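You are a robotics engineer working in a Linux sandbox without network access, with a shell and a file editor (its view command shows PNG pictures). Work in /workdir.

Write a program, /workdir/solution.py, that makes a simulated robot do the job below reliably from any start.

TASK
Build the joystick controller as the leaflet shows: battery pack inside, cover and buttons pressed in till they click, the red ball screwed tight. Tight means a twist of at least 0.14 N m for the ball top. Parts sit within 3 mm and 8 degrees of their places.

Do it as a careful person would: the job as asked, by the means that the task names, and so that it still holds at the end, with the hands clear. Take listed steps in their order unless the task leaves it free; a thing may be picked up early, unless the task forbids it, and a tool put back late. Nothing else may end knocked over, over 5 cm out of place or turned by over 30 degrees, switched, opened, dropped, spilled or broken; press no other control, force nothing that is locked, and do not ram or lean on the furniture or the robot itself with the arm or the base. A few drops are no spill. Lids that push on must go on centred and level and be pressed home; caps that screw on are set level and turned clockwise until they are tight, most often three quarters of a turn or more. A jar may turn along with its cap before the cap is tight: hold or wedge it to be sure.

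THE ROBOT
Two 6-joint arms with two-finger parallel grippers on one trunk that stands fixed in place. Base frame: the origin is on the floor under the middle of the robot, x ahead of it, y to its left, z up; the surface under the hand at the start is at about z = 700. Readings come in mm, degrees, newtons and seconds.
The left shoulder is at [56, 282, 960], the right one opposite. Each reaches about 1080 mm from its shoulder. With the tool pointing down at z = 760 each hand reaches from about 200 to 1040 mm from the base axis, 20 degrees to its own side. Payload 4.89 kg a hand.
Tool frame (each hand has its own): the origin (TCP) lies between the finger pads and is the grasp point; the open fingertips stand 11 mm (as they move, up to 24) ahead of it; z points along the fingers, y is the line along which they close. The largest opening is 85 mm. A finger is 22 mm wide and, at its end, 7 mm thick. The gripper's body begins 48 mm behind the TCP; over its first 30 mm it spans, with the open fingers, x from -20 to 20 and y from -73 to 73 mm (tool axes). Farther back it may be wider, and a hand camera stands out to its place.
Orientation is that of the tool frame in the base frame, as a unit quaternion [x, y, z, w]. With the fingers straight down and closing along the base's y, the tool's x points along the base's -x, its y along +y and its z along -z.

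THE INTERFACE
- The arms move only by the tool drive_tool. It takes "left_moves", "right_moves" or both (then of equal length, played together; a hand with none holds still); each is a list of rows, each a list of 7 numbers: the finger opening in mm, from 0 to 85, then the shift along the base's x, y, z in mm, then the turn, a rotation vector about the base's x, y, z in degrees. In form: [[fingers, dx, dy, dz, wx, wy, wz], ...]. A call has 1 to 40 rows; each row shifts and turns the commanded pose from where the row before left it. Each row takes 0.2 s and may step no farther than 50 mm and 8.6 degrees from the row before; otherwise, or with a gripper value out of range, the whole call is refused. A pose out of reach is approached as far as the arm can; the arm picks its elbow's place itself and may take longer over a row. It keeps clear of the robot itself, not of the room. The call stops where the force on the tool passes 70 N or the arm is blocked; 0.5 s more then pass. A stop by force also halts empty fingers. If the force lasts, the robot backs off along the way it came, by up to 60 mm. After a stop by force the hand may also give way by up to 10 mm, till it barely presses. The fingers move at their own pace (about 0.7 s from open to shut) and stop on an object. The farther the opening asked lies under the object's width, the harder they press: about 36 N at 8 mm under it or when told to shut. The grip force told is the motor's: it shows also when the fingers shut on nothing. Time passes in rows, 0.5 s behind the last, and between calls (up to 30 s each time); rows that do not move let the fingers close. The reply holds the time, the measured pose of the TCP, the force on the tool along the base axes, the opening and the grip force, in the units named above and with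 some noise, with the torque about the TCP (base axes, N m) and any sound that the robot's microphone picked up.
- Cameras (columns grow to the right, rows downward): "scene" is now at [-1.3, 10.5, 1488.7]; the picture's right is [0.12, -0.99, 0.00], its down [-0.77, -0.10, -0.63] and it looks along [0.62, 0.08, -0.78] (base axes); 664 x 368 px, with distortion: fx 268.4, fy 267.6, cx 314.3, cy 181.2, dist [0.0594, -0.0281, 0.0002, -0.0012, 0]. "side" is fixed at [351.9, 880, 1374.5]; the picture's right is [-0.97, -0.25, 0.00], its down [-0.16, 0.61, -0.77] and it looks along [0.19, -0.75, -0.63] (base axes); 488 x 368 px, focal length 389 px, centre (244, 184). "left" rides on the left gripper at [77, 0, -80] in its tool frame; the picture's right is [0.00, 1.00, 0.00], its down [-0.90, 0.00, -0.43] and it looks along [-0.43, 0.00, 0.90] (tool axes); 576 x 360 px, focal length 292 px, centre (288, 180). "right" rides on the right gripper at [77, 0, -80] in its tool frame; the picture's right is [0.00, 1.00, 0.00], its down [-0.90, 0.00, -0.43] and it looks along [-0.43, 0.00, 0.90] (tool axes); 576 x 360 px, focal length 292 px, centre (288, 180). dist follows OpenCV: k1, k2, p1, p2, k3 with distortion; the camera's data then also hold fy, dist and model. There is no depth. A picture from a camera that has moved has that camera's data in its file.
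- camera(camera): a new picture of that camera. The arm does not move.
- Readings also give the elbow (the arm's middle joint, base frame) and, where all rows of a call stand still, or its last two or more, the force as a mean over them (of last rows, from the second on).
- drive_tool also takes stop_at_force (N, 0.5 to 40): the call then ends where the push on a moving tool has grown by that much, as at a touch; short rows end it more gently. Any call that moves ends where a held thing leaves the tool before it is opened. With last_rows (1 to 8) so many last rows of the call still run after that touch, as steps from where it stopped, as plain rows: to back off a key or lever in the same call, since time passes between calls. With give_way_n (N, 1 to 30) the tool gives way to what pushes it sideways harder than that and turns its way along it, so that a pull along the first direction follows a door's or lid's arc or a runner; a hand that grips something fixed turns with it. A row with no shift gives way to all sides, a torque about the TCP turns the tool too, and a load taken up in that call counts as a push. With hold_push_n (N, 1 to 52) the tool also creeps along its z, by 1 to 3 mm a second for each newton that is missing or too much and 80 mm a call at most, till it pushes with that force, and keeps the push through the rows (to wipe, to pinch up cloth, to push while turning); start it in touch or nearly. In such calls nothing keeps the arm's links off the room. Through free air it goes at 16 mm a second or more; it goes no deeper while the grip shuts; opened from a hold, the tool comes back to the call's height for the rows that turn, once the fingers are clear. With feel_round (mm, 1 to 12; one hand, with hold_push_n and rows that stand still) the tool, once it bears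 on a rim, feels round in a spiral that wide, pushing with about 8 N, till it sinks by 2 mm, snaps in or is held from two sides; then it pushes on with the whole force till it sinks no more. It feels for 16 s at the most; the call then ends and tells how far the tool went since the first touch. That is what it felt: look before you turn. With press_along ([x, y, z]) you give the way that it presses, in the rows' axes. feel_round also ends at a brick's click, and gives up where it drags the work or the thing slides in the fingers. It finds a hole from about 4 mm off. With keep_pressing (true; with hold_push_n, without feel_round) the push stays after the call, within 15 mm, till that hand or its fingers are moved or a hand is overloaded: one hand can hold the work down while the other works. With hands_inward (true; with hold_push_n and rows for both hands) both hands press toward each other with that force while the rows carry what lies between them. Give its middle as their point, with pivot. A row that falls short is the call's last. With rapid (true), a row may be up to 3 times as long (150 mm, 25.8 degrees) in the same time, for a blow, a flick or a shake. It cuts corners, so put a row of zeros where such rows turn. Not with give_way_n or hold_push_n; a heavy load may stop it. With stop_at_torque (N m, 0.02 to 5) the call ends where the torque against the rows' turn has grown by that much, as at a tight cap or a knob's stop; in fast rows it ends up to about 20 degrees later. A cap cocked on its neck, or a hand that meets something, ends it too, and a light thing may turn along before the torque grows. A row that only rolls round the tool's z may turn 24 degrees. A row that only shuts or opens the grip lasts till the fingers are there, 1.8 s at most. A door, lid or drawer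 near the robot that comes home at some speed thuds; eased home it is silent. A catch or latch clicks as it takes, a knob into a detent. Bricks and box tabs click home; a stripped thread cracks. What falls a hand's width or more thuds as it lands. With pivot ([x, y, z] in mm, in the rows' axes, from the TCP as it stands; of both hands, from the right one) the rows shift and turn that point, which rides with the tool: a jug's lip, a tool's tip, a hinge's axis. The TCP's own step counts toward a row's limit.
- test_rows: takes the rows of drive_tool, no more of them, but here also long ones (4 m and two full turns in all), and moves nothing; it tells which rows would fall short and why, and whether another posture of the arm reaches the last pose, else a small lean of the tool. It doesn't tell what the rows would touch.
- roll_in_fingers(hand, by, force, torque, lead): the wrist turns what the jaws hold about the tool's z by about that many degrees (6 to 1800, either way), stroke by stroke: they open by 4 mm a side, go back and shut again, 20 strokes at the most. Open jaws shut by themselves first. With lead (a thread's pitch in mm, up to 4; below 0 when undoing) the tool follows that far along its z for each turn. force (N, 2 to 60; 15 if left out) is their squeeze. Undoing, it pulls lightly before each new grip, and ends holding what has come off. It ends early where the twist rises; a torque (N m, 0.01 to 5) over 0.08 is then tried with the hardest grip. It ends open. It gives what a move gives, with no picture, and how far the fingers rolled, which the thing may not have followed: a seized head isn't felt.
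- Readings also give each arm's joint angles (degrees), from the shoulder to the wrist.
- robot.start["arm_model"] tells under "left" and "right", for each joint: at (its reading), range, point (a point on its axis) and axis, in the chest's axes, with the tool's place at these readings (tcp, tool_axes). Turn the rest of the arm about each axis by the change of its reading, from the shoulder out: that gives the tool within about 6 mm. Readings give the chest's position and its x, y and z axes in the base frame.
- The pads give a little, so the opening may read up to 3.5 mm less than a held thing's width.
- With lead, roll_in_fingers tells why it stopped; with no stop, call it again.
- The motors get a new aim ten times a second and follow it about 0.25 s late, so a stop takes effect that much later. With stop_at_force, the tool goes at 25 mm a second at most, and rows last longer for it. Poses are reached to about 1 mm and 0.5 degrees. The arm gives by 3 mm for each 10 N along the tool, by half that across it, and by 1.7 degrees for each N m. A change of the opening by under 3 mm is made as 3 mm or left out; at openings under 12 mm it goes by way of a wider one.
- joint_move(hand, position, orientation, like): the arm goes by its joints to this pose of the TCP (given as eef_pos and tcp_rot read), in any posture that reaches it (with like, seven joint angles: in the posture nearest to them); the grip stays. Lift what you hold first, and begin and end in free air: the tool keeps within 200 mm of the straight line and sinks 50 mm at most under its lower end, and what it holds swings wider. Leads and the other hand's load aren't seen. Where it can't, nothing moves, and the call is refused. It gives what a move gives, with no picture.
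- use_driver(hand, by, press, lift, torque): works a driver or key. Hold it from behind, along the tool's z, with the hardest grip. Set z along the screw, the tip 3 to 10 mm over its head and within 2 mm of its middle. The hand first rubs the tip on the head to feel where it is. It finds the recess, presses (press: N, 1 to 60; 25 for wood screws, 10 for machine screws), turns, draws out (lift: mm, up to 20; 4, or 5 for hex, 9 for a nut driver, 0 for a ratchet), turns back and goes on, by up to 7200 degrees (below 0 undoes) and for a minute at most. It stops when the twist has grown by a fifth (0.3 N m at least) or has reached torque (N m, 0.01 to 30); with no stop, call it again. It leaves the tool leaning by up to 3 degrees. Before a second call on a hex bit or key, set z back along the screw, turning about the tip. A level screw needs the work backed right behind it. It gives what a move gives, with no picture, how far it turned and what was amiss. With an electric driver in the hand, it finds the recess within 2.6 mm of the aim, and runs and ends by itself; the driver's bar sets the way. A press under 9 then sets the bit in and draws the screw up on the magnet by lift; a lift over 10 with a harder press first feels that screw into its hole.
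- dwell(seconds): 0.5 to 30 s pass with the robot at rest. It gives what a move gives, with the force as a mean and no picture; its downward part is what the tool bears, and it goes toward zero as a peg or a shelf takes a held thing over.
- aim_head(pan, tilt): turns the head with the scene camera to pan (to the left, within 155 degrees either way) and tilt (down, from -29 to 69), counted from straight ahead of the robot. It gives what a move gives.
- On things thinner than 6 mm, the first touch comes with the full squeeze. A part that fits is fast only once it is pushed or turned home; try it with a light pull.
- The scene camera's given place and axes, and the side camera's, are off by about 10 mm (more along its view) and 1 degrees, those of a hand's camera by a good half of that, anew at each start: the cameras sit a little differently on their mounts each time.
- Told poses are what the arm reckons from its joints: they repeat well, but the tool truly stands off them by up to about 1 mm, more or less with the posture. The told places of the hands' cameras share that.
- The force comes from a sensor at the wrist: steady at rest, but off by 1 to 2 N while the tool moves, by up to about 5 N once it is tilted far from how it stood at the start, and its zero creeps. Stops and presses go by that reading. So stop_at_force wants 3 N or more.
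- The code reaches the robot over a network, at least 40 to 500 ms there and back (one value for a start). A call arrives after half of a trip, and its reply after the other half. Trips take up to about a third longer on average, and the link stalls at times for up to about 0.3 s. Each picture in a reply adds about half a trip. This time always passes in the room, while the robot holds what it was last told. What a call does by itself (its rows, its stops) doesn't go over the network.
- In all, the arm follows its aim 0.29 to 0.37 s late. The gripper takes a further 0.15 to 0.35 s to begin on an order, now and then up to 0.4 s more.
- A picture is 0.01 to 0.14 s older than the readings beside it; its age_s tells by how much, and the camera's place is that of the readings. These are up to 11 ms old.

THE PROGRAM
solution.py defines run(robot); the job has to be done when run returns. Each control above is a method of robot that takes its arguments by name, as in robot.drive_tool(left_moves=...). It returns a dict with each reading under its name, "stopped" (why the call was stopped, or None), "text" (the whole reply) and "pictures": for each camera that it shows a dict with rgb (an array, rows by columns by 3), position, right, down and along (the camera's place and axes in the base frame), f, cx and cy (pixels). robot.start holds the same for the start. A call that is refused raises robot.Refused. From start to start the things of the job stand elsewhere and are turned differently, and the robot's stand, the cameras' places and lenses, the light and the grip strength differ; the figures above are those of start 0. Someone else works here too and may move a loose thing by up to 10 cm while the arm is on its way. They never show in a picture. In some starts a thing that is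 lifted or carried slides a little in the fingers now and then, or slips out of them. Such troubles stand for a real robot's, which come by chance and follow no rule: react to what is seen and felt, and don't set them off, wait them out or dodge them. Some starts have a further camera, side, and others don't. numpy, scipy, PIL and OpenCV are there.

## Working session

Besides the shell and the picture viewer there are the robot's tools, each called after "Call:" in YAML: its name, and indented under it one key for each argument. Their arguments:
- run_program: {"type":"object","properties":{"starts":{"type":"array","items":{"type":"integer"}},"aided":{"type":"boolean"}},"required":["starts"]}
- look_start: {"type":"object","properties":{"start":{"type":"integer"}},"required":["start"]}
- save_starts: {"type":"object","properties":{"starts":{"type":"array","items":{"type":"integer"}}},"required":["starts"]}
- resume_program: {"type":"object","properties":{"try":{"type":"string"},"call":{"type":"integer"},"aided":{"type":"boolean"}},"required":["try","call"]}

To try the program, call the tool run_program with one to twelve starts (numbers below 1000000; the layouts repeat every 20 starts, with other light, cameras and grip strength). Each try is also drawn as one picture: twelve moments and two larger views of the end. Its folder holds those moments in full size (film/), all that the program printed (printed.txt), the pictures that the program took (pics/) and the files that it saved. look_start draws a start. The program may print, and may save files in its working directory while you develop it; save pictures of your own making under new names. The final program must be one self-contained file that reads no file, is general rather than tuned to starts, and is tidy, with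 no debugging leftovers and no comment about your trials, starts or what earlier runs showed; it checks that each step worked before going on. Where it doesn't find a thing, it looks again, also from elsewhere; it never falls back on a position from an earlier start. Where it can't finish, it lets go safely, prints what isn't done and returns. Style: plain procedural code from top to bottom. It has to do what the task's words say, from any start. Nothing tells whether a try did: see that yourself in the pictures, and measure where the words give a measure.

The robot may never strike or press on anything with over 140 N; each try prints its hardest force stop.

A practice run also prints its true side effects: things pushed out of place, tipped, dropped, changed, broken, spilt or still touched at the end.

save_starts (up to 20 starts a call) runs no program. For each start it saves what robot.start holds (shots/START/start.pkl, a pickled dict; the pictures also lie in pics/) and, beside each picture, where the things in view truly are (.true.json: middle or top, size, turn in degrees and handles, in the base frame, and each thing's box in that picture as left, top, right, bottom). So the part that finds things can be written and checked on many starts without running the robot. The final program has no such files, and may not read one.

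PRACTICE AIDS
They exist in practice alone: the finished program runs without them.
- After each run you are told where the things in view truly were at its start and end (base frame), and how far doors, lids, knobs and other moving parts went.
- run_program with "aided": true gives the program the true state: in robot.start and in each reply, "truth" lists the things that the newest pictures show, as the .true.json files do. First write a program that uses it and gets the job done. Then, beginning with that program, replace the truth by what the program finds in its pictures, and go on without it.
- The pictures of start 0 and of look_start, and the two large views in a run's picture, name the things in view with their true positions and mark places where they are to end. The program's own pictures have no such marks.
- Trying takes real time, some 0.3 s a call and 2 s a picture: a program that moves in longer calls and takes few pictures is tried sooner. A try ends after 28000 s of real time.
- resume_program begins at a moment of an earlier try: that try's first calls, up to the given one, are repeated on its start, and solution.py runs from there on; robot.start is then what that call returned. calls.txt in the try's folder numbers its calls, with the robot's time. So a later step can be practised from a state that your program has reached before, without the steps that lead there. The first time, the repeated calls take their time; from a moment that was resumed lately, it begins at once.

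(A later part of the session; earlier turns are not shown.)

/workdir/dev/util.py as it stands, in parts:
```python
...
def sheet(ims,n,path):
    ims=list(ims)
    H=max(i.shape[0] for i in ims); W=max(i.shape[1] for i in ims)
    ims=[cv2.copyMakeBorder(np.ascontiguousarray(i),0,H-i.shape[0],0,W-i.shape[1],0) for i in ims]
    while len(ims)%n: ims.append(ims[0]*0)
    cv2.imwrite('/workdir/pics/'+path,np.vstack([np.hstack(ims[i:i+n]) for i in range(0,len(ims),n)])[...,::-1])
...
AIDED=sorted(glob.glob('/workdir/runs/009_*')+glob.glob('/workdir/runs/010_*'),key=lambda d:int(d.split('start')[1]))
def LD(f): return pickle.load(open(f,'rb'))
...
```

```bash
cd /workdir; cat src/1_model.py src/2_geometry.py src/3_case.py
```

```text
"""Builds the joystick controller of the leaflet. Lengths are in mm, angles in degrees."""
import cv2
import numpy as np
from scipy.optimize import least_squares
from scipy.spatial.transform import Rotation

UP = np.array([0.0, 0.0, 1.0])
TOOL_DOWN = np.diag([-1.0, 1.0, -1.0])
CAMERA_AT = np.array([77.0, 0.0, -80.0])
CAMERA_AXES = np.array([[0.0, -0.903, -0.4297], [1.0, 0.0, 0.0], [0.0, -0.4297, 0.903]])
PAD_HALF_WIDTH = 11.0

# The case's frame lies in the middle of its panel: x away from the player, y to the left.
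TABLE_Z = 700.0
CASE_HEIGHT = 52.5
CASE_HALF = (95.0, 135.0)
WELL = (68.0, 70.0)
WELL_HALF = (15.8, 29.8)
SHAFT = (-25.0, 78.0)
SHAFT_HEIGHT = 43.5
DIAL_RADIUS = 45.35
HOLES = {
    "white": (68.0, -45.0, 11.85), "pink": (68.0, -95.0, 11.85),
    "red": (2.0, -12.0, 14.75), "yellow": (12.0, -56.0, 14.75), "green": (2.0, -100.0, 14.75),
    "blue": (-52.0, -12.0, 14.75), "orange": (-42.0, -56.0, 14.75), "teal": (-52.0, -100.0, 14.75),
}


# ---------------------------------------------------------------- poses and pictures

def turn(vector):
    return Rotation.from_rotvec(np.asarray(vector, float), degrees=True).as_matrix()


def turn_vector(matrix):
    return Rotation.from_matrix(matrix).as_rotvec(degrees=True)


def pose(place, axes=None):
    result = np.eye(4)
    result[:3, 3] = place
    if axes is not None:
        result[:3, :3] = axes
    return result


def apply(frame, points):
    return np.asarray(points, float) @ frame[:3, :3].T + frame[:3, 3]


def inverse(frame):
    return pose(-frame[:3, :3].T @ frame[:3, 3], frame[:3, :3].T)


def nudged(frame, change):
    """The pose shifted by change[:3] and turned about its own origin by change[3:]."""
    return pose(frame[:3, 3] + change[:3], turn(change[3:]) @ frame[:3, :3])


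def unit(vectors):
    return vectors / (np.linalg.norm(vectors, axis=-1, keepdims=True) + 1e-9)


def heading(vector):
    return np.degrees(np.arctan2(vector[1], vector[0]))


def wrapped(angle, period=360.0):
    return (angle + period / 2) % period - period / 2


def tool_axes(yaw=0.0, pitch=0.0):
    """Fingers down, then swung away from the camera's side by pitch and turned by yaw."""
    return turn([0, 0, yaw]) @ turn([0, -pitch, 0]) @ TOOL_DOWN


def fingertip(opening):
    """How far the fingertips stand ahead of the TCP; the fingers swing on 57.5 mm links."""
    return np.sqrt(57.5 ** 2 - (opening / 2 - 5.5) ** 2) - 33.0


def project(view, points):
    local = (np.asarray(points, float) - view["pose"][:3, 3]) @ view["pose"][:3, :3]
    flat = local[..., :2] / np.maximum(local[..., 2:], 1.0)
    r2 = np.minimum((flat ** 2).sum(-1, keepdims=True), 2.5)
    return flat * (1 + view["k"][0] * r2 + view["k"][1] * r2 ** 2) * view["f"] + view["centre"]


def on_plane(view, pixels, z):
    """Where the rays through these pixels meet the level z."""
    bent = (np.asarray(pixels, float) - view["centre"]) / view["f"]
    flat = bent
    for _ in range(4):
        r2 = np.minimum((flat ** 2).sum(-1, keepdims=True), 2.5)
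        flat = bent / (1 + view["k"][0] * r2 + view["k"][1] * r2 ** 2)
    rays = np.concatenate([flat, np.ones_like(flat[..., :1])], -1) @ view["pose"][:3, :3].T
    eye = view["pose"][:3, 3]
    return eye + rays * (z - eye[2]) / np.minimum(rays[..., 2:], -0.02)


def in_picture(view, pixels, margin=3):
    size = np.array(view["rgb"].shape[1::-1])
    return ((pixels > margin) & (pixels < size - margin)).all(-1)


def sample(image, pixels, mode=cv2.INTER_LINEAR):
    grid = np.clip(pixels - 0.5, -1e4, 1e4).astype(np.float32)
    return cv2.remap(image, grid[..., 0], grid[..., 1], mode, borderMode=cv2.BORDER_REPLICATE)


def make_view(picture, tool=None, opening=None, mount=None):
    """A picture with its camera's pose; a hand camera's pose follows from the tool's and the mount."""
    rgb = picture["rgb"].astype(np.float32)
    view = {"rgb": cv2.GaussianBlur(rgb, (0, 0), 0.6), "tool": tool, "opening": opening,
            "f": np.array([picture["f"], picture.get("fy", picture["f"])]),
            "centre": np.array([picture["cx"], picture["cy"]]),
            "k": np.array(picture.get("dist", [0.0, 0.0]))[:2]}
    if tool is None:
        axes = np.array([picture["right"], picture["down"], picture["along"]]).T
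        view["pose"] = pose(picture["position"], axes)
    else:
        view["pose"] = tool @ mount
    return view


# ---------------------------------------------------------------- solids and their edges
# A solid is ("box", middle, half sizes), ("drum", middle, (radius, bore, half height))
# or ("ball", middle, (radius, 0, half height below the middle)).

def inside(solids, points, margin=0.0):
    hit = np.zeros(points.shape[:-1], bool)
    for kind, middle, size in solids:
        offset = points - middle
        if kind == "box":
            hit |= (np.abs(offset) < np.add(size, margin)).all(-1)
        elif kind == "drum":
            radius = np.hypot(offset[..., 0], offset[..., 1])
            hit |= (radius < size[0] + margin) & (radius >= size[1] - abs(margin) * (size[1] == 0) - margin) \
                & (np.abs(offset[..., 2]) < size[2] + margin)
        else:
            hit |= (np.linalg.norm(offset, axis=-1) < size[0] + margin) & (offset[..., 2] > -size[2] - margin)
    return hit


def circle(middle, radius, spacing=2.0):
    """Points of a level circle and the directions along it, anticlockwise."""
    angles = np.linspace(0, 2 * np.pi, max(12, int(2 * np.pi * radius / spacing)), endpoint=False)
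    cos, sin, zero = np.cos(angles), np.sin(angles), np.zeros_like(angles)
    return middle + radius * np.stack([cos, sin, zero], -1), np.stack([-sin, cos, zero], -1)


def segment(start, end, spacing=2.0):
    start, end = np.asarray(start, float), np.asarray(end, float)
    count = max(1, int(np.linalg.norm(end - start) / spacing))
    shares = (np.arange(count)[:, None] + 1.0) / (count + 1)
    return start + shares * (end - start), np.tile(unit(end - start), (count, 1))


def rectangle(middle, half, spacing=2.0):
    corners = np.array(middle) + np.array([[1, 1, 0], [-1, 1, 0], [-1, -1, 0], [1, -1, 0]]) * [half[0], half[1], 0]
    return joined([segment(corners[i - 1], corners[i], spacing) for i in range(4)])


def joined(lines):
    return np.vstack([line[0] for line in lines]), np.vstack([line[1] for line in lines])


def gripper_solids(opening):
    """The two fingers with their links and the gripper's body, in the tool frame."""
    tip = fingertip(opening)
    solids = [("box", (0, 0, -85), (24, 66, 38))]
    for side in (-1, 1):
        solids.append(("box", (0, side * (opening / 2 + 4), tip - 19), (PAD_HALF_WIDTH, 4, 19)))
        solids.append(("box", (0, side * (opening / 2 + 10), tip - 25), (8, 5, 16)))
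        solids.append(("box", (0, side * (opening / 4 + 29), tip - 57), (19, opening / 4 + 14, 19)))
    return solids


def hidden_by(view, points, frame, solids, margin=0.0):
    """Which points these solids, standing at frame, hide from the camera."""
    local = apply(inverse(frame), points)
    eye = apply(inverse(frame), view["pose"][:3, 3])
    hit = np.zeros(len(points), bool)
    ways = unit(eye - local)
    for solid in solids:
        reach = np.linalg.norm(solid[2]) + 1
        nearest = ((np.asarray(solid[1]) - local) * ways).sum(-1)
        close = np.linalg.norm(local + ways * nearest[:, None] - solid[1], axis=-1) < reach + margin
        if close.any():
            steps = nearest[close, None] + np.linspace(-reach, reach, 40)
            along = local[close, None] + ways[close, None] * steps[..., None]
            hit[close] |= (inside([solid], along, margin) & (steps > 0.5)).any(-1)
    return hit


def in_sight(view, points, covers=()):
    """Which points show in the picture, past the fingers and the covers: (frame, solids) pairs."""
    seen = in_picture(view, project(view, points))
    if view["tool"] is not None:
        covers = list(covers) + [(view["tool"], gripper_solids(view["opening"]))]
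    for frame, solids in covers:
        seen[seen] = ~hidden_by(view, points[seen], frame, solids, 1.0)
    return seen


def seek_edges(view, points, ways, reach, ridge=False):
    """Searches across each line for its edge, or for a bright ridge.

    Returns the pixels found, the directions searched and a weight for each find."""
    pixels = project(view, points)
    along = unit(project(view, points + 0.2 * ways) - pixels)
    across = np.stack([-along[:, 1], along[:, 0]], -1)
    steps = np.arange(-reach - 2.5, reach + 2.51, 0.5)
    line = pixels[:, None] + across[:, None] * steps[:, None]
    profile = sum(sample(view["rgb"], line + side * along[:, None], cv2.INTER_CUBIC) for side in (-1, 0, 1)) / 3
    if ridge:
        bright = profile[..., :2].mean(-1)
        strength = bright[:, 4:-4] - (bright[:, :-8] + bright[:, 8:]) / 2
    else:
        strength = np.linalg.norm(profile[:, 5:-3] - profile[:, 3:-5], axis=-1)
    steps = steps[4:-4]
    before, here, after = strength[:, :-2], strength[:, 1:-1], strength[:, 2:]
    peaks = np.where((here >= before) & (here > after), here, 0) * np.exp(-0.5 * (steps[1:-1] / (reach + 0.5)) ** 2)
    rows, best = np.arange(len(points)), peaks.argmax(1)
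    before, here, after = before[rows, best], here[rows, best], after[rows, best]
    shift = np.clip(0.25 * (before - after) / np.minimum(before - 2 * here + after, -1e-6), -0.25, 0.25)
    weight = np.clip((peaks[rows, best] - 2.5) / 10, 0, 1)
    return pixels + across * (steps[1:-1][best] + shift)[:, None], across, weight


def solve(misfit, doubt, start, softness):
    """Robust Gauss-Newton steps on misfit(x), in pixels, with x held near zero within doubt."""
    x = np.array(start, float)
    base = misfit(x)
    slopes = np.stack([(misfit(x + step) - base) / 0.01 for step in 0.01 * np.eye(len(x))], -1)
    stiffness = np.diag(1.0 / np.asarray(doubt, float) ** 2)
    change = np.zeros(len(x))
    for _ in range(6):
        errors = base + slopes @ change
        weights = 1 / (1 + (errors / softness) ** 2)
        change -= np.linalg.solve(slopes.T @ (weights[:, None] * slopes) + stiffness,
                                  slopes.T @ (weights * errors) + stiffness @ (x + change))
    return x + change


# ---------------------------------------------------------------- seeing the case

def panel_pattern(x, y):
    """How bright and how purple the panel looks at these places of its own frame."""
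    panel = (np.abs(x) < CASE_HALF[0]) & (np.abs(y) < CASE_HALF[1])
    gaps = (np.abs(x - WELL[0]) < WELL_HALF[0]) & (np.abs(y - WELL[1]) < WELL_HALF[1])
    for hole_x, hole_y, radius in HOLES.values():
        gaps |= np.hypot(x - hole_x, y - hole_y) < radius
    return (panel & ~gaps).astype(np.float32), panel & gaps


def purple_map(rgb):
    """From 0 to 1: how much more blue than green a pixel holds, against the warm wood around."""
    blue = np.log((rgb[..., 2] + 6) / (rgb[..., 1] + 6))
    red = np.log((rgb[..., 0] + 6) / (rgb[..., 1] + 6))
    wood = np.median(blue[red > np.median(red)])
    return (np.clip((blue - min(wood, -0.3) - 0.3) / 0.2, 0, 1) * np.clip((rgb.max(-1) - 22) / 16, 0, 1)).astype(np.float32)


def rough_case(view, around, reach, panel_z):
    """The case's pose from its purple panel, and how well the pattern fits (up to 1)."""
    cell, half = 3.0, 60
    steps = np.arange(-reach - half * cell, reach + half * cell + 1, cell)
    x, y = np.meshgrid(around[0] + steps, around[1] + steps, indexing="ij")
    pixels = project(view, np.stack([x, y, np.full_like(x, panel_z)], -1))
    shown = in_picture(view, pixels)
    if view["tool"] is not None:
        shown &= sample(open_view_mask(view), pixels) > 0.5
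    seen = ((2 * sample(purple_map(view["rgb"]), pixels) - 1) * shown).astype(np.float32)
    u, v = np.meshgrid(*[np.arange(-half, half + 1) * cell] * 2, indexing="ij")
    best = (-1.0, None)
    for yaw in np.arange(-180.0, 180.0, 4.0):
        cos, sin = np.cos(np.radians(yaw)), np.sin(np.radians(yaw))
        own_x, own_y = u * cos + v * sin, v * cos - u * sin
        panel, gaps = panel_pattern(own_x, own_y)
        border = (np.abs(own_x) < CASE_HALF[0] + 14) & (np.abs(own_y) < CASE_HALF[1] + 14) & (panel == 0)
        pattern = (panel - 2.0 * border - 1.0 * gaps).astype(np.float32)
        scores = cv2.matchTemplate(seen, pattern / np.abs(pattern).sum(), cv2.TM_CCORR)
        i, j = np.unravel_index(scores.argmax(), scores.shape)
        if scores[i, j] > best[0]:
            best = (float(scores[i, j]), pose([x[i + half, 0], y[0, j + half], panel_z], turn([0, 0, yaw])))
    return best[1], best[0]


def painted(view, frame, solids, margin=0.0):
    """A mask of the pixels that these solids cover."""
    mask = np.zeros(view["rgb"].shape[:2], np.uint8)
    for solid in solids:
        points = apply(frame, hull_points(solid, margin))
        depths = (points - view["pose"][:3, 3]) @ view["pose"][:3, 2]
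        if depths.max() > 5:
            points += np.maximum(5 - depths, 0)[:, None] * view["pose"][:3, 2]
            corners = np.clip((project(view, points) - 0.5) * 8, -3e4, 3e4).astype(np.int32)
            cv2.fillConvexPoly(mask, cv2.convexHull(corners), 1, shift=3)
    return mask.astype(bool)


def hull_points(solid, margin=0.0):
    """Points whose convex hull is the solid."""
    kind, middle, size = solid
    if kind == "box":
        signs = np.array([[i, j, k] for i in (-1, 1) for j in (-1, 1) for k in (-1, 1)])
        return middle + signs * np.add(size, margin)
    if kind == "drum":
        levels = [(z, size[0] + margin) for z in (-size[2] - margin, size[2] + margin)]
    else:
        radius = size[0] + margin
        levels = [(z, np.sqrt(max(radius ** 2 - z ** 2, 1.0))) for z in np.linspace(-size[2], radius, 11)]
    return np.vstack([circle(middle + z * UP, radius, radius / 3.5)[0] for z, radius in levels])


def open_view_mask(view):
    return 1 - painted(view, view["tool"], gripper_solids(view["opening"]), 1.5).astype(np.float32)


def case_lines(filled):
    """The panel's edges and its dial, in its own frame; filled names the openings that are taken."""
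    edges = [rectangle((0, 0, 0), CASE_HALF, 5.0)]
    edges += [circle(np.array([x, y, 0]), radius) for name, (x, y, radius) in HOLES.items() if name not in filled]
    if "cover" not in filled:
        edges.append(rectangle(WELL + (0,), WELL_HALF))
    return [(joined(edges), False), (circle(np.array(SHAFT + (0,)), DIAL_RADIUS), True)]


def fit_case(views, case, doubt, reaches, filled=(), covers=(), mount=None, mount_doubt=None):
    """Fits the case's place and turn to the pictures; with a mount, fits the camera's mount as well.

    Returns the case's pose, the mount and the share of the panel's lines that lie on their edges."""
    def posed(x):
        if mount is not None:
            for view in views:
                view["pose"] = view["tool"] @ nudged(mount, x[4:])
        return nudged(case, np.r_[x[:3], 0, 0, x[3]])

    def misfit(x):
        frame = posed(x)
        return np.concatenate([((project(view, apply(frame, points)) - found) * across).sum(-1) * weight
                               for view, points, found, across, weight in finds])

    x = np.zeros(4 if mount is None else 10)
    for reach in reaches:
        frame, finds = posed(x), []
        shaft = [(frame, [("drum", SHAFT + (SHAFT_HEIGHT / 2,), (4.5, 0, SHAFT_HEIGHT / 2))])]
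        for view in views:
            for (points, ways), ridge in case_lines(filled):
                seen = in_sight(view, apply(frame, points), list(covers) + shaft)
                if seen.any():
                    placed = apply(frame, points[seen]), ways[seen] @ frame[:3, :3].T
                    finds.append((view, points[seen]) + seek_edges(view, *placed, reach, ridge))
        if not finds:
            return case, mount, 0.0
        x = solve(misfit, doubt if mount is None else np.r_[doubt, mount_doubt], x, 0.25 * reach)
    weights = np.concatenate([find[4] for find in finds])
    share = np.sum((np.abs(misfit(x)) < 0.8 * weights) & (weights > 0.1)) / max(len(weights), 60)
    return posed(x), None if mount is None else nudged(mount, x[4:]), share
```

```bash
cd /workdir; cat dev/base.py dev/aided.py dev/util.py dev/cal1.py
```

```text
import numpy as np, cv2, pickle
from scipy.spatial.transform import Rotation as Rot
np.set_printoptions(suppress=True,precision=2,linewidth=150)
DOWN = Rot.from_quat([0,1,0,0])
S = {}
def ori(yaw=0, pitch=0, roll=0):
    return Rot.from_euler('z', yaw, degrees=True)*Rot.from_euler('x', roll, degrees=True)*Rot.from_euler('y', -pitch, degrees=True)*DOWN
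def init(robot):
    S['r']=robot; S['last']=robot.start; S['n']=0
    if 'left_eef_pos' not in robot.start: S['last']=robot.dwell(seconds=0.5)
    for h in ('left','right'):
        S[h]=[pos(h), rot(h), min(85.0,S['last'][h+'_width'])]
def pos(h): return np.array(S['last'][h+'_eef_pos'],float)
def rot(h): return Rot.from_quat(S['last'][h+'_tcp_rot'])
KNOWN=('t:','left_','right_','chest','head','left joints','right joints')
def show(h,r,tag=''):
    extra=[l for l in r['text'].split('\n') if not l.startswith(KNOWN) and 'changed by as much' not in l]
    print(tag,h,'at',r[h+'_eef_pos'],'F',r[h+'_wrist_force'],'T',r[h+'_torque'],'w',r[h+'_width'],r[h+'_grasp_force'],'t',r['t'],(r['stopped'] or '')[:18],extra or '')
def go(h, p=None, R=None, w=None, step=45, hold=0, d=None, tag='', **kw):
    p0,R0,w0=S[h]
    if d is not None: p=p0+d
    p=p0 if p is None else np.array(p,float); R=R0 if R is None else R; w=w0 if w is None else w
    d=p-p0; rv=(R*R0.inv()).as_rotvec(degrees=True)
    n=int(max(1,np.ceil(np.linalg.norm(d)/step),np.ceil(np.linalg.norm(rv)/8)))
    rows=[[float(w)]+list(map(float,d/n))+list(map(float,rv/n))]*n+[[float(w),0,0,0,0,0,0]]*hold
    r=S['r'].drive_tool(**{h+'_moves':rows},**kw)
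    S[h]=[p,R,w]; S['last']=r
    if r['stopped'] or 'hold_push_n' in kw or np.linalg.norm(pos(h)-p)>4:
        S[h][0]=pos(h); S[h][1]=rot(h)
    show(h,r,tag+' '+str(np.round(p,1)))
    return r
def exact(h,p,R=None,**kw):
    go(h,p,R,hold=1,**kw)
    for i in range(3):
        e=np.array(p)-pos(h)
        if np.abs(e[:2]).max()<0.45 and abs(e[2])<1: break
        go(h,d=e*(0.7 if np.abs(e).max()<2 else 1),hold=1,tag='  fix')
def snap(h,name,cam=None):
    r=S['last']; p=S['r'].camera(camera=cam or h); h=cam if cam in('left','right') else h
    pickle.dump(dict(pic=p['pictures'][cam or h],pos=r[h+'_eef_pos'],rot=r[h+'_tcp_rot'],w=r[h+'_width'],truth=p.get('truth'),all={k:v for k,v in r.items() if k not in('pictures','truth')}),open(name+'.pkl','wb'))
    return {t['name']:t for t in p.get('truth') or []}
def tell(T,n):
    t=T.get(n); print('   TRUTH',n,t and (t['centre'],t['yaw'],t['tilt'],t['foot_top_z']))
def campose(h,c,R):
    return np.array(c,float)-R.apply([77,0,-80])
def view(h,target,dist,yaw,pitch,name,dv=0,w=None):
    R=ori(yaw,pitch)
    a=R.apply([-0.43,0,0.903]); dn=R.apply([-0.903,0,-0.43])
    c=np.array(target,float)-a*dist+dn*dv
    r=go(h,campose(h,c,R),R,w=w,hold=2)
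    return snap(h,name)
def tip(w): return 11+np.sqrt(57.5**2-(37-(85-w)/2)**2)-44
import numpy as np, cv2, pickle
from scipy.spatial.transform import Rotation as Rot
np.set_printoptions(suppress=True,precision=2,linewidth=150)
DOWN = Rot.from_quat([0,1,0,0])
S = {}
_p=print
def print(*a):
    with open('log.txt','a') as f: _p(*a,file=f)
def ori(yaw=0, pitch=0, roll=0):
    return Rot.from_euler('z', yaw, degrees=True)*Rot.from_euler('x', roll, degrees=True)*Rot.from_euler('y', -pitch, degrees=True)*DOWN
def init(robot):
    S['r']=robot; S['last']=robot.start; S['n']=0
    if 'left_eef_pos' not in robot.start: S['last']=robot.dwell(seconds=0.5)
    for h in ('left','right'):
        S[h]=[pos(h), rot(h), min(85.0,S['last'][h+'_width'])]
def pos(h): return np.array(S['last'][h+'_eef_pos'],float)
def rot(h): return Rot.from_quat(S['last'][h+'_tcp_rot'])
KNOWN=('t:','left_','right_','chest','head','left joints','right joints')
def show(h,r,tag=''):
    extra=[l for l in r['text'].split('\n') if not l.startswith(KNOWN) and 'changed by as much' not in l]
    print(tag,h,'at',r[h+'_eef_pos'],'F',r[h+'_wrist_force'],'T',r[h+'_torque'],'w',r[h+'_width'],r[h+'_grasp_force'],'t',r['t'],(r['stopped'] or '')[:18],extra or '')
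def go(h, p=None, R=None, w=None, step=45, hold=0, d=None, tag='', **kw):
    p0,R0,w0=S[h]
    if d is not None: p=p0+d
    p=p0 if p is None else np.array(p,float); R=R0 if R is None else R; w=w0 if w is None else w
    d=p-p0; rv=(R*R0.inv()).as_rotvec(degrees=True)
    n=int(max(1,np.ceil(np.linalg.norm(d)/step),np.ceil(np.linalg.norm(rv)/8)))
    rows=[[float(w)]+list(map(float,d/n))+list(map(float,rv/n))]*n+[[float(w),0,0,0,0,0,0]]*hold
    r=S['r'].drive_tool(**{h+'_moves':rows},**kw)
    S[h]=[p,R,w]; S['last']=r
    if r['stopped'] or 'hold_push_n' in kw or np.linalg.norm(pos(h)-p)>4:
        S[h][0]=pos(h); S[h][1]=rot(h)
    show(h,r,tag+' '+str(np.round(p,1)))
    return r
def exact(h,p,R=None,**kw):
    go(h,p,R,hold=1,**kw)
    for i in range(3):
        e=np.array(p)-pos(h)
        if np.abs(e[:2]).max()<0.45 and abs(e[2])<1: break
        go(h,d=e*(0.7 if np.abs(e).max()<2 else 1),hold=1,tag='  fix')
def snap(h,name,cam=None):
    r=S['last']; p=S['r'].camera(camera=cam or h); h=cam if cam in('left','right') else h
    pickle.dump(dict(pic=p['pictures'][cam or h],pos=r[h+'_eef_pos'],rot=r[h+'_tcp_rot'],w=r[h+'_width'],truth=p.get('truth'),all={k:v for k,v in r.items() if k not in('pictures','truth')}),open(name+'.pkl','wb'))
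    return {t['name']:t for t in p.get('truth') or []}
def tell(T,n):
    t=T.get(n); print('   TRUTH',n,t and (t['centre'],t['yaw'],t['tilt'],t['foot_top_z']))
def campose(h,c,R):
    return np.array(c,float)-R.apply([77,0,-80])
def view(h,target,dist,yaw,pitch,name,dv=0,w=None):
    R=ori(yaw,pitch)
    a=R.apply([-0.43,0,0.903]); dn=R.apply([-0.903,0,-0.43])
    c=np.array(target,float)-a*dist+dn*dv
    r=go(h,campose(h,c,R),R,w=w,hold=2)
    return snap(h,name)
def tip(w): return 11+np.sqrt(57.5**2-(37-(85-w)/2)**2)-44
HOLE={'small white':(68,-45),'small pink':(68,-95),'red':(2,-12),'yellow':(12,-56),'green':(2,-100),'blue':(-52,-12),'orange':(-42,-56),'teal':(-52,-100)}
K={}
def look(h,name,cam=None):
    S['n']+=1
    T=snap(h,'%03d_%s'%(S['n'],name),cam)
    for n,t in T.items():
        if n in K and n!='game chip' and n!=S.get('held') and np.linalg.norm(np.array(t['centre'])-K[n]['centre'])>6: print('MOVED',n,K[n]['centre'],K[n]['yaw'],'->',t['centre'],t['yaw'],t['tilt'],'t',S['last']['t'])
    K.update(T); return T
def case(uv):
    c=K['joystick controller case']; a=np.radians(c['yaw']+90)
    return np.array(c['centre'][:2])+[uv[0]*np.cos(a)-uv[1]*np.sin(a),uv[0]*np.sin(a)+uv[1]*np.cos(a)]
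def rel(h,n,tag):
    t=K[n]; print('INHAND',tag,n,(np.array(t['centre'])-pos(h)).round(1),t['yaw'],t['tilt'],'w',S['last'][h+'_width'])
def pick(h,n,w,below,yaw):
    k=n.replace(' ','_')
    for a in range(3):
        c=np.array(K[n]['centre'])
        go(h,[c[0]-15,c[1],870],ori(yaw),w=w+16,hold=1); look(h,k+'_far')
        c=np.array(K[n]['centre'])
        if K[n]['tilt']>5: print('GIVEUP',n,K[n]); return False
        z=K[n]['foot_top_z'][1]-below+tip(w)
        go(h,[c[0],c[1],z+45],hold=1); look(h,k+'_near')
        if np.linalg.norm(c-K[n]['centre'])>3: continue
        exact(h,[c[0],c[1],z],stop_at_force=8)
        go(h,w=max(0,w-10),hold=3,tag='grip')
        look(h,k+'_grip')
        if abs(S['last'][h+'_width']-w)>3: print('MISS',n); go(h,w=w+16,hold=2); go(h,[c[0],c[1],870]); continue
        S['held']=n; rel(h,n,'grip')
        go(h,[c[0],c[1],z+110],hold=1); look(h,k+'_lift'); rel(h,n,'lift')
        if abs(S['last'][h+'_width']-w)>3: print('LOST',n,K[n]); look(h,k+'_lost','scene'); continue
        return True
    return False
def place(h,n,w,uv,ztop,depth):
    k=n.replace(' ','_'); p=case(uv)
    go(h,[p[0],p[1],pos(h)[2]],hold=1); look(h,k+'_high'); rel(h,n,'high')
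    if abs(S['last'][h+'_width']-w)>3:
        robot=S['r']; robot.dwell(seconds=2); look(h,k+'_lost','scene'); print('LOST',n,K[n]); return False
    p=case(uv); dz=pos(h)[2]-K[n]['foot_top_z'][0]
    off=np.array(K[n]['centre'][:2])-pos(h)[:2]
    if np.linalg.norm(off)>1.5: p=p-off
    exact(h,[p[0],p[1],ztop+5+dz]); look(h,k+'_over'); rel(h,n,'over')
    go(h,d=[0,0,-5-depth],step=2,stop_at_force=5,tag='insert')
    print('DEPTH',n,round(ztop+dz-pos(h)[2],1),depth)
    return True
def release(h,n,w,press):
    k=n.replace(' ','_')
    go(h,w=w+6,hold=3); go(h,d=[0,0,30],hold=1)
    if press:
        go(h,w=0,hold=3); go(h,d=[0,0,-40],step=2,stop_at_force=4,tag='touch')
        for f in (15,30,40,50):
            r=go(h,hold=5,hold_push_n=f,tag='push')
            if 'snap' in r['text']: print('SNAP',n,f); break
        else: print('NOSNAP',n)
        go(h,d=[0,0,60],hold=1)
    go(h,[pos(h)[0],pos(h)[1],860],hold=1); look(h,k+'_done'); print('DONE',n,K[n]['centre'],K[n]['tilt']); S['held']=None
def run(robot):
    init(robot)
    K.update({t['name']:t for t in robot.start['truth']})
    b=K['battery pack']['centre']
    K.setdefault('joystick controller case',dict(centre=[b[0],b[1]-275,748],yaw=-90))
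    c=K['joystick controller case']['centre']; C=[c[0],c[1],752]
    park={'left':[480,520,1000],'right':[480,-520,1000]}
    go('left',park['left']); go('right',park['right'],hold=1); look('left','scene','scene')
    for h,sg in (('right',-1),('left',1)):
        for i,(yaw,pitch,d) in enumerate([(0,0,270),(50*sg,5,250),(-35*sg,-12,240),(-85*sg,5,280),(0,22,240)]):
            view(h,C,d,yaw,pitch,'cal_%s%d'%(h,i),dv=25)
        if h=='right': go(h,park[h],ori())
    jobs=[('left','battery pack',58,9,0,(68,70),752.5,12,0),('left','battery cover',40,9,0,(68,70),752.5,5,1)]
    jobs+=[('right',k+' arcade button',28 if 'small' in k else 34,13,0,v,752.5,12,1) for k,v in HOLE.items()]
    jobs+=[('left','lever sleeve',14,14,0,(-25,78),796,40,0),('left','dust washer',40,7,-90,(-25,78),796,30,0),('left','ball top',35,26,0,(-25,78),796,6,0)]
    last='left'
    for h,n,w,below,yaw,uv,ztop,depth,press in jobs:
        if h!=last: go(last,park[last],ori())
        last=h
        for a in range(2):
            if not pick(h,n,w,below,yaw): break
            if place(h,n,w,uv,ztop,depth):
                if n=='ball top':
                    r=robot.roll_in_fingers(hand=h,by=360,force=20,torque=0.2,lead=1.0); S['last']=r; show(h,r,'roll'); S[h]=[pos(h),rot(h),50]
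                release(h,n,w+(10 if n=='ball top' else 0),press); break
        S['held']=None
        go(h,[pos(h)[0],pos(h)[1],870])
    go(h,park[h],ori()); look(h,'end','scene')
import pickle, json, glob, numpy as np, cv2
def start(s): return pickle.load(open(f'/workdir/shots/{s}/start.pkl','rb'))
def truth(s):
    T={}
    for f in glob.glob(f'/workdir/shots/{s}/pics/*.true.json'):
        for t in json.load(open(f))['things']: T[t['name']]=t
    return T
def loadpic(path):
    p=json.load(open(path[:-4]+'.json'))
    for k in ('position','right','down','along','dist'):
        if k in p: p[k]=np.array(p[k],float)
    p['rgb']=cv2.imread(path)[...,::-1].copy()
    return p
def project(p,X):
    X=np.asarray(X,float)-p['position']
    z=X@p['along']; x=X@p['right']/z; y=X@p['down']/z
    if 'dist' in p:
        k1,k2,p1,p2,k3=p['dist']; r2=x*x+y*y; g=1+k1*r2+k2*r2*r2+k3*r2**3
        x,y=x*g+2*p1*x*y+p2*(r2+2*x*x), y*g+p1*(r2+2*y*y)+2*p2*x*y
    return np.stack([p['cx']+p['f']*x,p['cy']+p.get('fy',p['f'])*y],-1)
def back(p,uv,z):
    uv=np.asarray(uv,float)
    d=p['along']+((uv[...,0:1]-p['cx'])/p['f'])*p['right']+((uv[...,1:2]-p['cy'])/p['f'])*p['down']
    return p['position']+d*((z-p['position'][2])/d[...,2:3])
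def P(run,n): return pickle.load(open(glob.glob(f'/workdir/runs/{run}*/{n}.pkl')[0],'rb'))
def up(im,f=2): return cv2.resize(np.ascontiguousarray(im),None,fx=f,fy=f,interpolation=cv2.INTER_CUBIC)
def sheet(ims,n,path):
    ims=list(ims)
    H=max(i.shape[0] for i in ims); W=max(i.shape[1] for i in ims)
    ims=[cv2.copyMakeBorder(np.ascontiguousarray(i),0,H-i.shape[0],0,W-i.shape[1],0) for i in ims]
    while len(ims)%n: ims.append(ims[0]*0)
    cv2.imwrite('/workdir/pics/'+path,np.vstack([np.hstack(ims[i:i+n]) for i in range(0,len(ims),n)])[...,::-1])
def rectify(p,cx,cy,z,hx,hy,s):
    xs=cx+hx-(np.arange(int(2*hx*s))+0.5)/s; ys=cy+hy-(np.arange(int(2*hy*s))+0.5)/s
    Y,X=np.meshgrid(ys,xs)
    q=(project(p,np.stack([X,Y,X*0+z],-1))-0.5).astype(np.float32)
    return cv2.remap(p['rgb'],q[...,0],q[...,1],cv2.INTER_CUBIC)
import types, os, time
from scipy.spatial.transform import Rotation as Rot
np.set_printoptions(suppress=True,precision=2,linewidth=170)
def lib():
    m=types.ModuleType('sol'); src=''.join(open(f).read() for f in sorted(glob.glob('/workdir/src/*.py')))
    exec(compile(src,'/workdir/dev/_all.py','exec'),m.__dict__); open('/workdir/dev/_all.py','w').write(src); return m
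AIDED=sorted(glob.glob('/workdir/runs/009_*')+glob.glob('/workdir/runs/010_*'),key=lambda d:int(d.split('start')[1]))
def LD(f): return pickle.load(open(f,'rb'))
def V(m,d,mount=None):
    if mount is None: mount=m.pose(m.CAMERA_AT,m.CAMERA_AXES)
    return m.make_view(d['pic'],m.pose(d['pos'],Rot.from_quat(d['rot']).as_matrix()),d['w'],mount)
def TR(d): return {t['name']:t for t in d['truth'] or []}
import sys; sys.path.insert(0,'dev')
from util import *
m=lib(); out={}
for run in AIDED:
    d=LD(glob.glob(run+'/001_scene.pkl')[0]); s=int(run.split('start')[1])
    t=time.time(); c0,sc=m.rough_case(m.make_view(d['pic']),[650,0],330,752.5)
    print(s,'scene',c0[:2,3],m.heading(c0[:,0]).round(1),round(sc,2),round(time.time()-t,1))
    for h in ('left','right'):
        D=[LD(f'{run}/cal_{h}{i}.pkl') for i in range(5)]
        mount=m.pose(m.CAMERA_AT,m.CAMERA_AXES); vs=[V(m,d) for d in D]
        t=time.time()
        c,sc=m.rough_case(vs[0],c0[:2,3],60,752.5)
        c,m1,sh1=m.fit_case(vs[:1],c,[10,10,10,3],(12,8,5,3,2))
        # lift case back to the table height: move the camera instead
        dz=752.5-c[2,3]; c=m.nudged(c,[0,0,dz,0,0,0]); mount=m.nudged(mount,[0,0,-dz,0,0,0])
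        c,mount,sh=m.fit_case(vs,c,[10,10,5,3],(14,10,7,5,3,2,1.5),mount=mount,mount_doubt=[8,8,10,1,1,1])
        out[s,h]=(mount,c)
        print('   ',h,round(sc,2),round(sh1,2),round(sh,2),'case',c[:3,3],m.heading(c[:,0]).round(2),'mount',mount[:3,3]-m.CAMERA_AT,m.turn_vector(mount[:3,:3]@m.CAMERA_AXES.T),round(time.time()-t,1))
pickle.dump(out,open('dev/mounts.pkl','wb'))
```

```bash
cd /workdir; ls runs; ls runs/009_start1* | head -100 | tr '\n' ' '; cat > dev/t1.py <<'E'
import sys; sys.path.insert(0,'dev')
from util import *
run=AIDED[0]
ims=[]
for n in ['battery_pack','battery_cover','red_arcade_button','lever_sleeve','dust_washer','ball_top']:
    for k in ['far','near']:
        f=sorted(glob.glob(f'{run}/*_{n}_{k}.pkl'))[0]
        ims.append(LD(f)['pic']['rgb'])
sheet(ims,3,'c.png')
E
python3 dev/t1.py
```

```text
002_start1
003_start0
004_start0
005_start0
006_start0
007_start0
008_start0
009_start1
009_start2
009_start3
009_start4
009_start5
009_start6
010_start10
010_start11
010_start12
010_start13
010_start14
010_start7
010_start8
010_start9
001_scene.pkl 002_battery_pack_far.pkl 003_battery_pack_near.pkl 004_battery_pack_grip.pkl 005_battery_pack_lift.pkl 006_battery_pack_high.pkl 007_battery_pack_over.pkl 008_battery_pack_done.pkl 009_battery_cover_far.pkl 010_battery_cover_near.pkl 011_battery_cover_grip.pkl 012_battery_cover_lift.pkl 013_battery_cover_high.pkl 014_battery_cover_over.pkl 015_battery_cover_done.pkl 016_small_white_arcade_button_far.pkl 017_small_white_arcade_button_near.pkl 018_small_white_arcade_button_grip.pkl 019_small_white_arcade_button_lift.pkl 020_small_white_arcade_button_high.pkl 021_small_white_arcade_button_over.pkl 022_small_white_arcade_button_done.pkl 023_small_pink_arcade_button_far.pkl 024_small_pink_arcade_button_near.pkl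 025_small_pink_arcade_button_grip.pkl 026_small_pink_arcade_button_lift.pkl 027_small_pink_arcade_button_high.pkl 028_small_pink_arcade_button_over.pkl 029_small_pink_arcade_button_done.pkl 030_red_arcade_button_far.pkl 031_red_arcade_button_near.pkl 032_red_arcade_button_grip.pkl 033_red_arcade_button_lift.pkl 034_red_arcade_button_high.pkl 035_red_arcade_button_over.pkl 036_red_arcade_button_done.pkl 037_yellow_arcade_button_far.pkl 038_yellow_arcade_button_near.pkl 039_yellow_arcade_button_grip.pkl 040_yellow_arcade_button_lift.pkl 041_yellow_arcade_button_high.pkl 042_yellow_arcade_button_over.pkl 043_yellow_arcade_button_done.pkl 044_green_arcade_button_far.pkl 045_green_arcade_button_near.pkl 046_green_arcade_button_grip.pkl 047_green_arcade_button_lift.pkl 048_green_arcade_button_high.pkl 049_green_arcade_button_over.pkl 050_green_arcade_button_done.pkl 051_blue_arcade_button_far.pkl 052_blue_arcade_button_near.pkl 053_blue_arcade_button_grip.pkl 054_blue_arcade_button_lift.pkl 055_blue_arcade_button_high.pkl 056_blue_arcade_button_over.pkl 057_blue_arcade_button_done.pkl 058_orange_arcade_button_far.pkl 059_orange_arcade_button_near.pkl 060_orange_arcade_button_grip.pkl 061_orange_arcade_button_lift.pkl 062_orange_arcade_button_high.pkl 063_orange_arcade_button_over.pkl 064_orange_arcade_button_done.pkl 065_teal_arcade_button_far.pkl 066_teal_arcade_button_near.pkl 067_teal_arcade_button_grip.pkl 068_teal_arcade_button_lift.pkl 069_teal_arcade_button_high.pkl 070_teal_arcade_button_over.pkl 071_teal_arcade_button_done.pkl 072_lever_sleeve_far.pkl 073_lever_sleeve_near.pkl 074_lever_sleeve_grip.pkl 075_lever_sleeve_lift.pkl 076_lever_sleeve_high.pkl 077_lever_sleeve_over.pkl 078_lever_sleeve_done.pkl 079_dust_washer_far.pkl 080_dust_washer_near.pkl 081_dust_washer_grip.pkl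 082_dust_washer_lift.pkl 083_dust_washer_high.pkl 084_dust_washer_over.pkl 085_dust_washer_done.pkl 086_ball_top_far.pkl 087_ball_top_near.pkl 088_ball_top_grip.pkl 089_ball_top_lift.pkl 090_ball_top_high.pkl 091_ball_top_over.pkl 092_ball_top_done.pkl 093_end.pkl cal_left0.pkl cal_left1.pkl cal_left2.pkl cal_left3.pkl cal_left4.pkl cal_right0.pkl cal_right1.pkl 
```

View /workdir/pics/c.png

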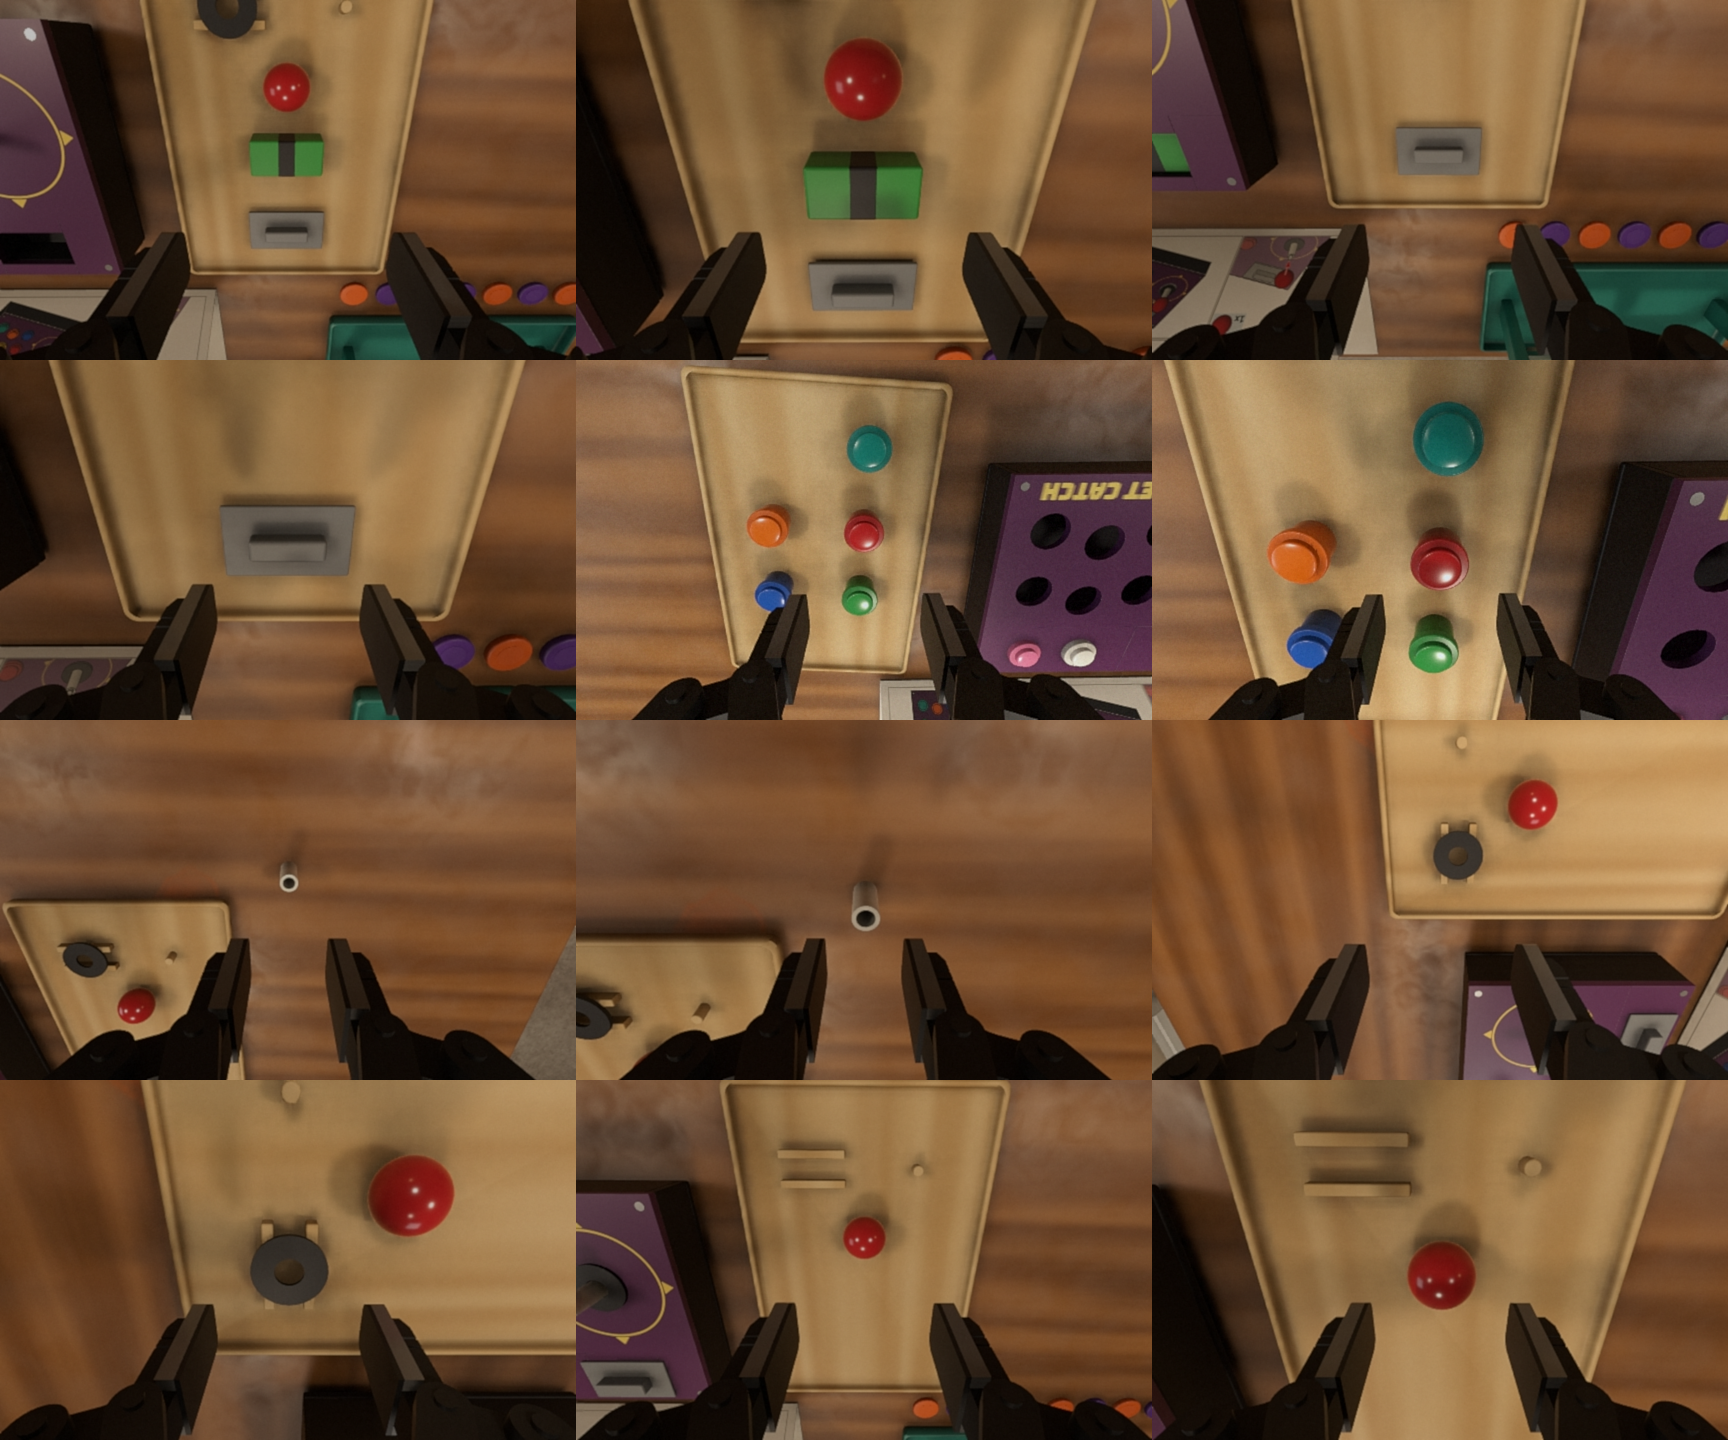

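```bash
cd /workdir; cat > dev/t1.py <<'E'
import sys; sys.path.insert(0,'dev')
from util import *
run=AIDED[0]
ims=[]
for n in ['battery_pack','battery_cover','red_arcade_button','lever_sleeve','dust_washer','ball_top']:
    for k in ['grip','high','over','done']:
        f=sorted(glob.glob(f'{run}/*_{n}_{k}.pkl'))[0]
        ims.append(LD(f)['pic']['rgb'][30:330,70:500])
sheet(ims,4,'c.png')
E
python3 dev/t1.py
```

```text
(no output)
```

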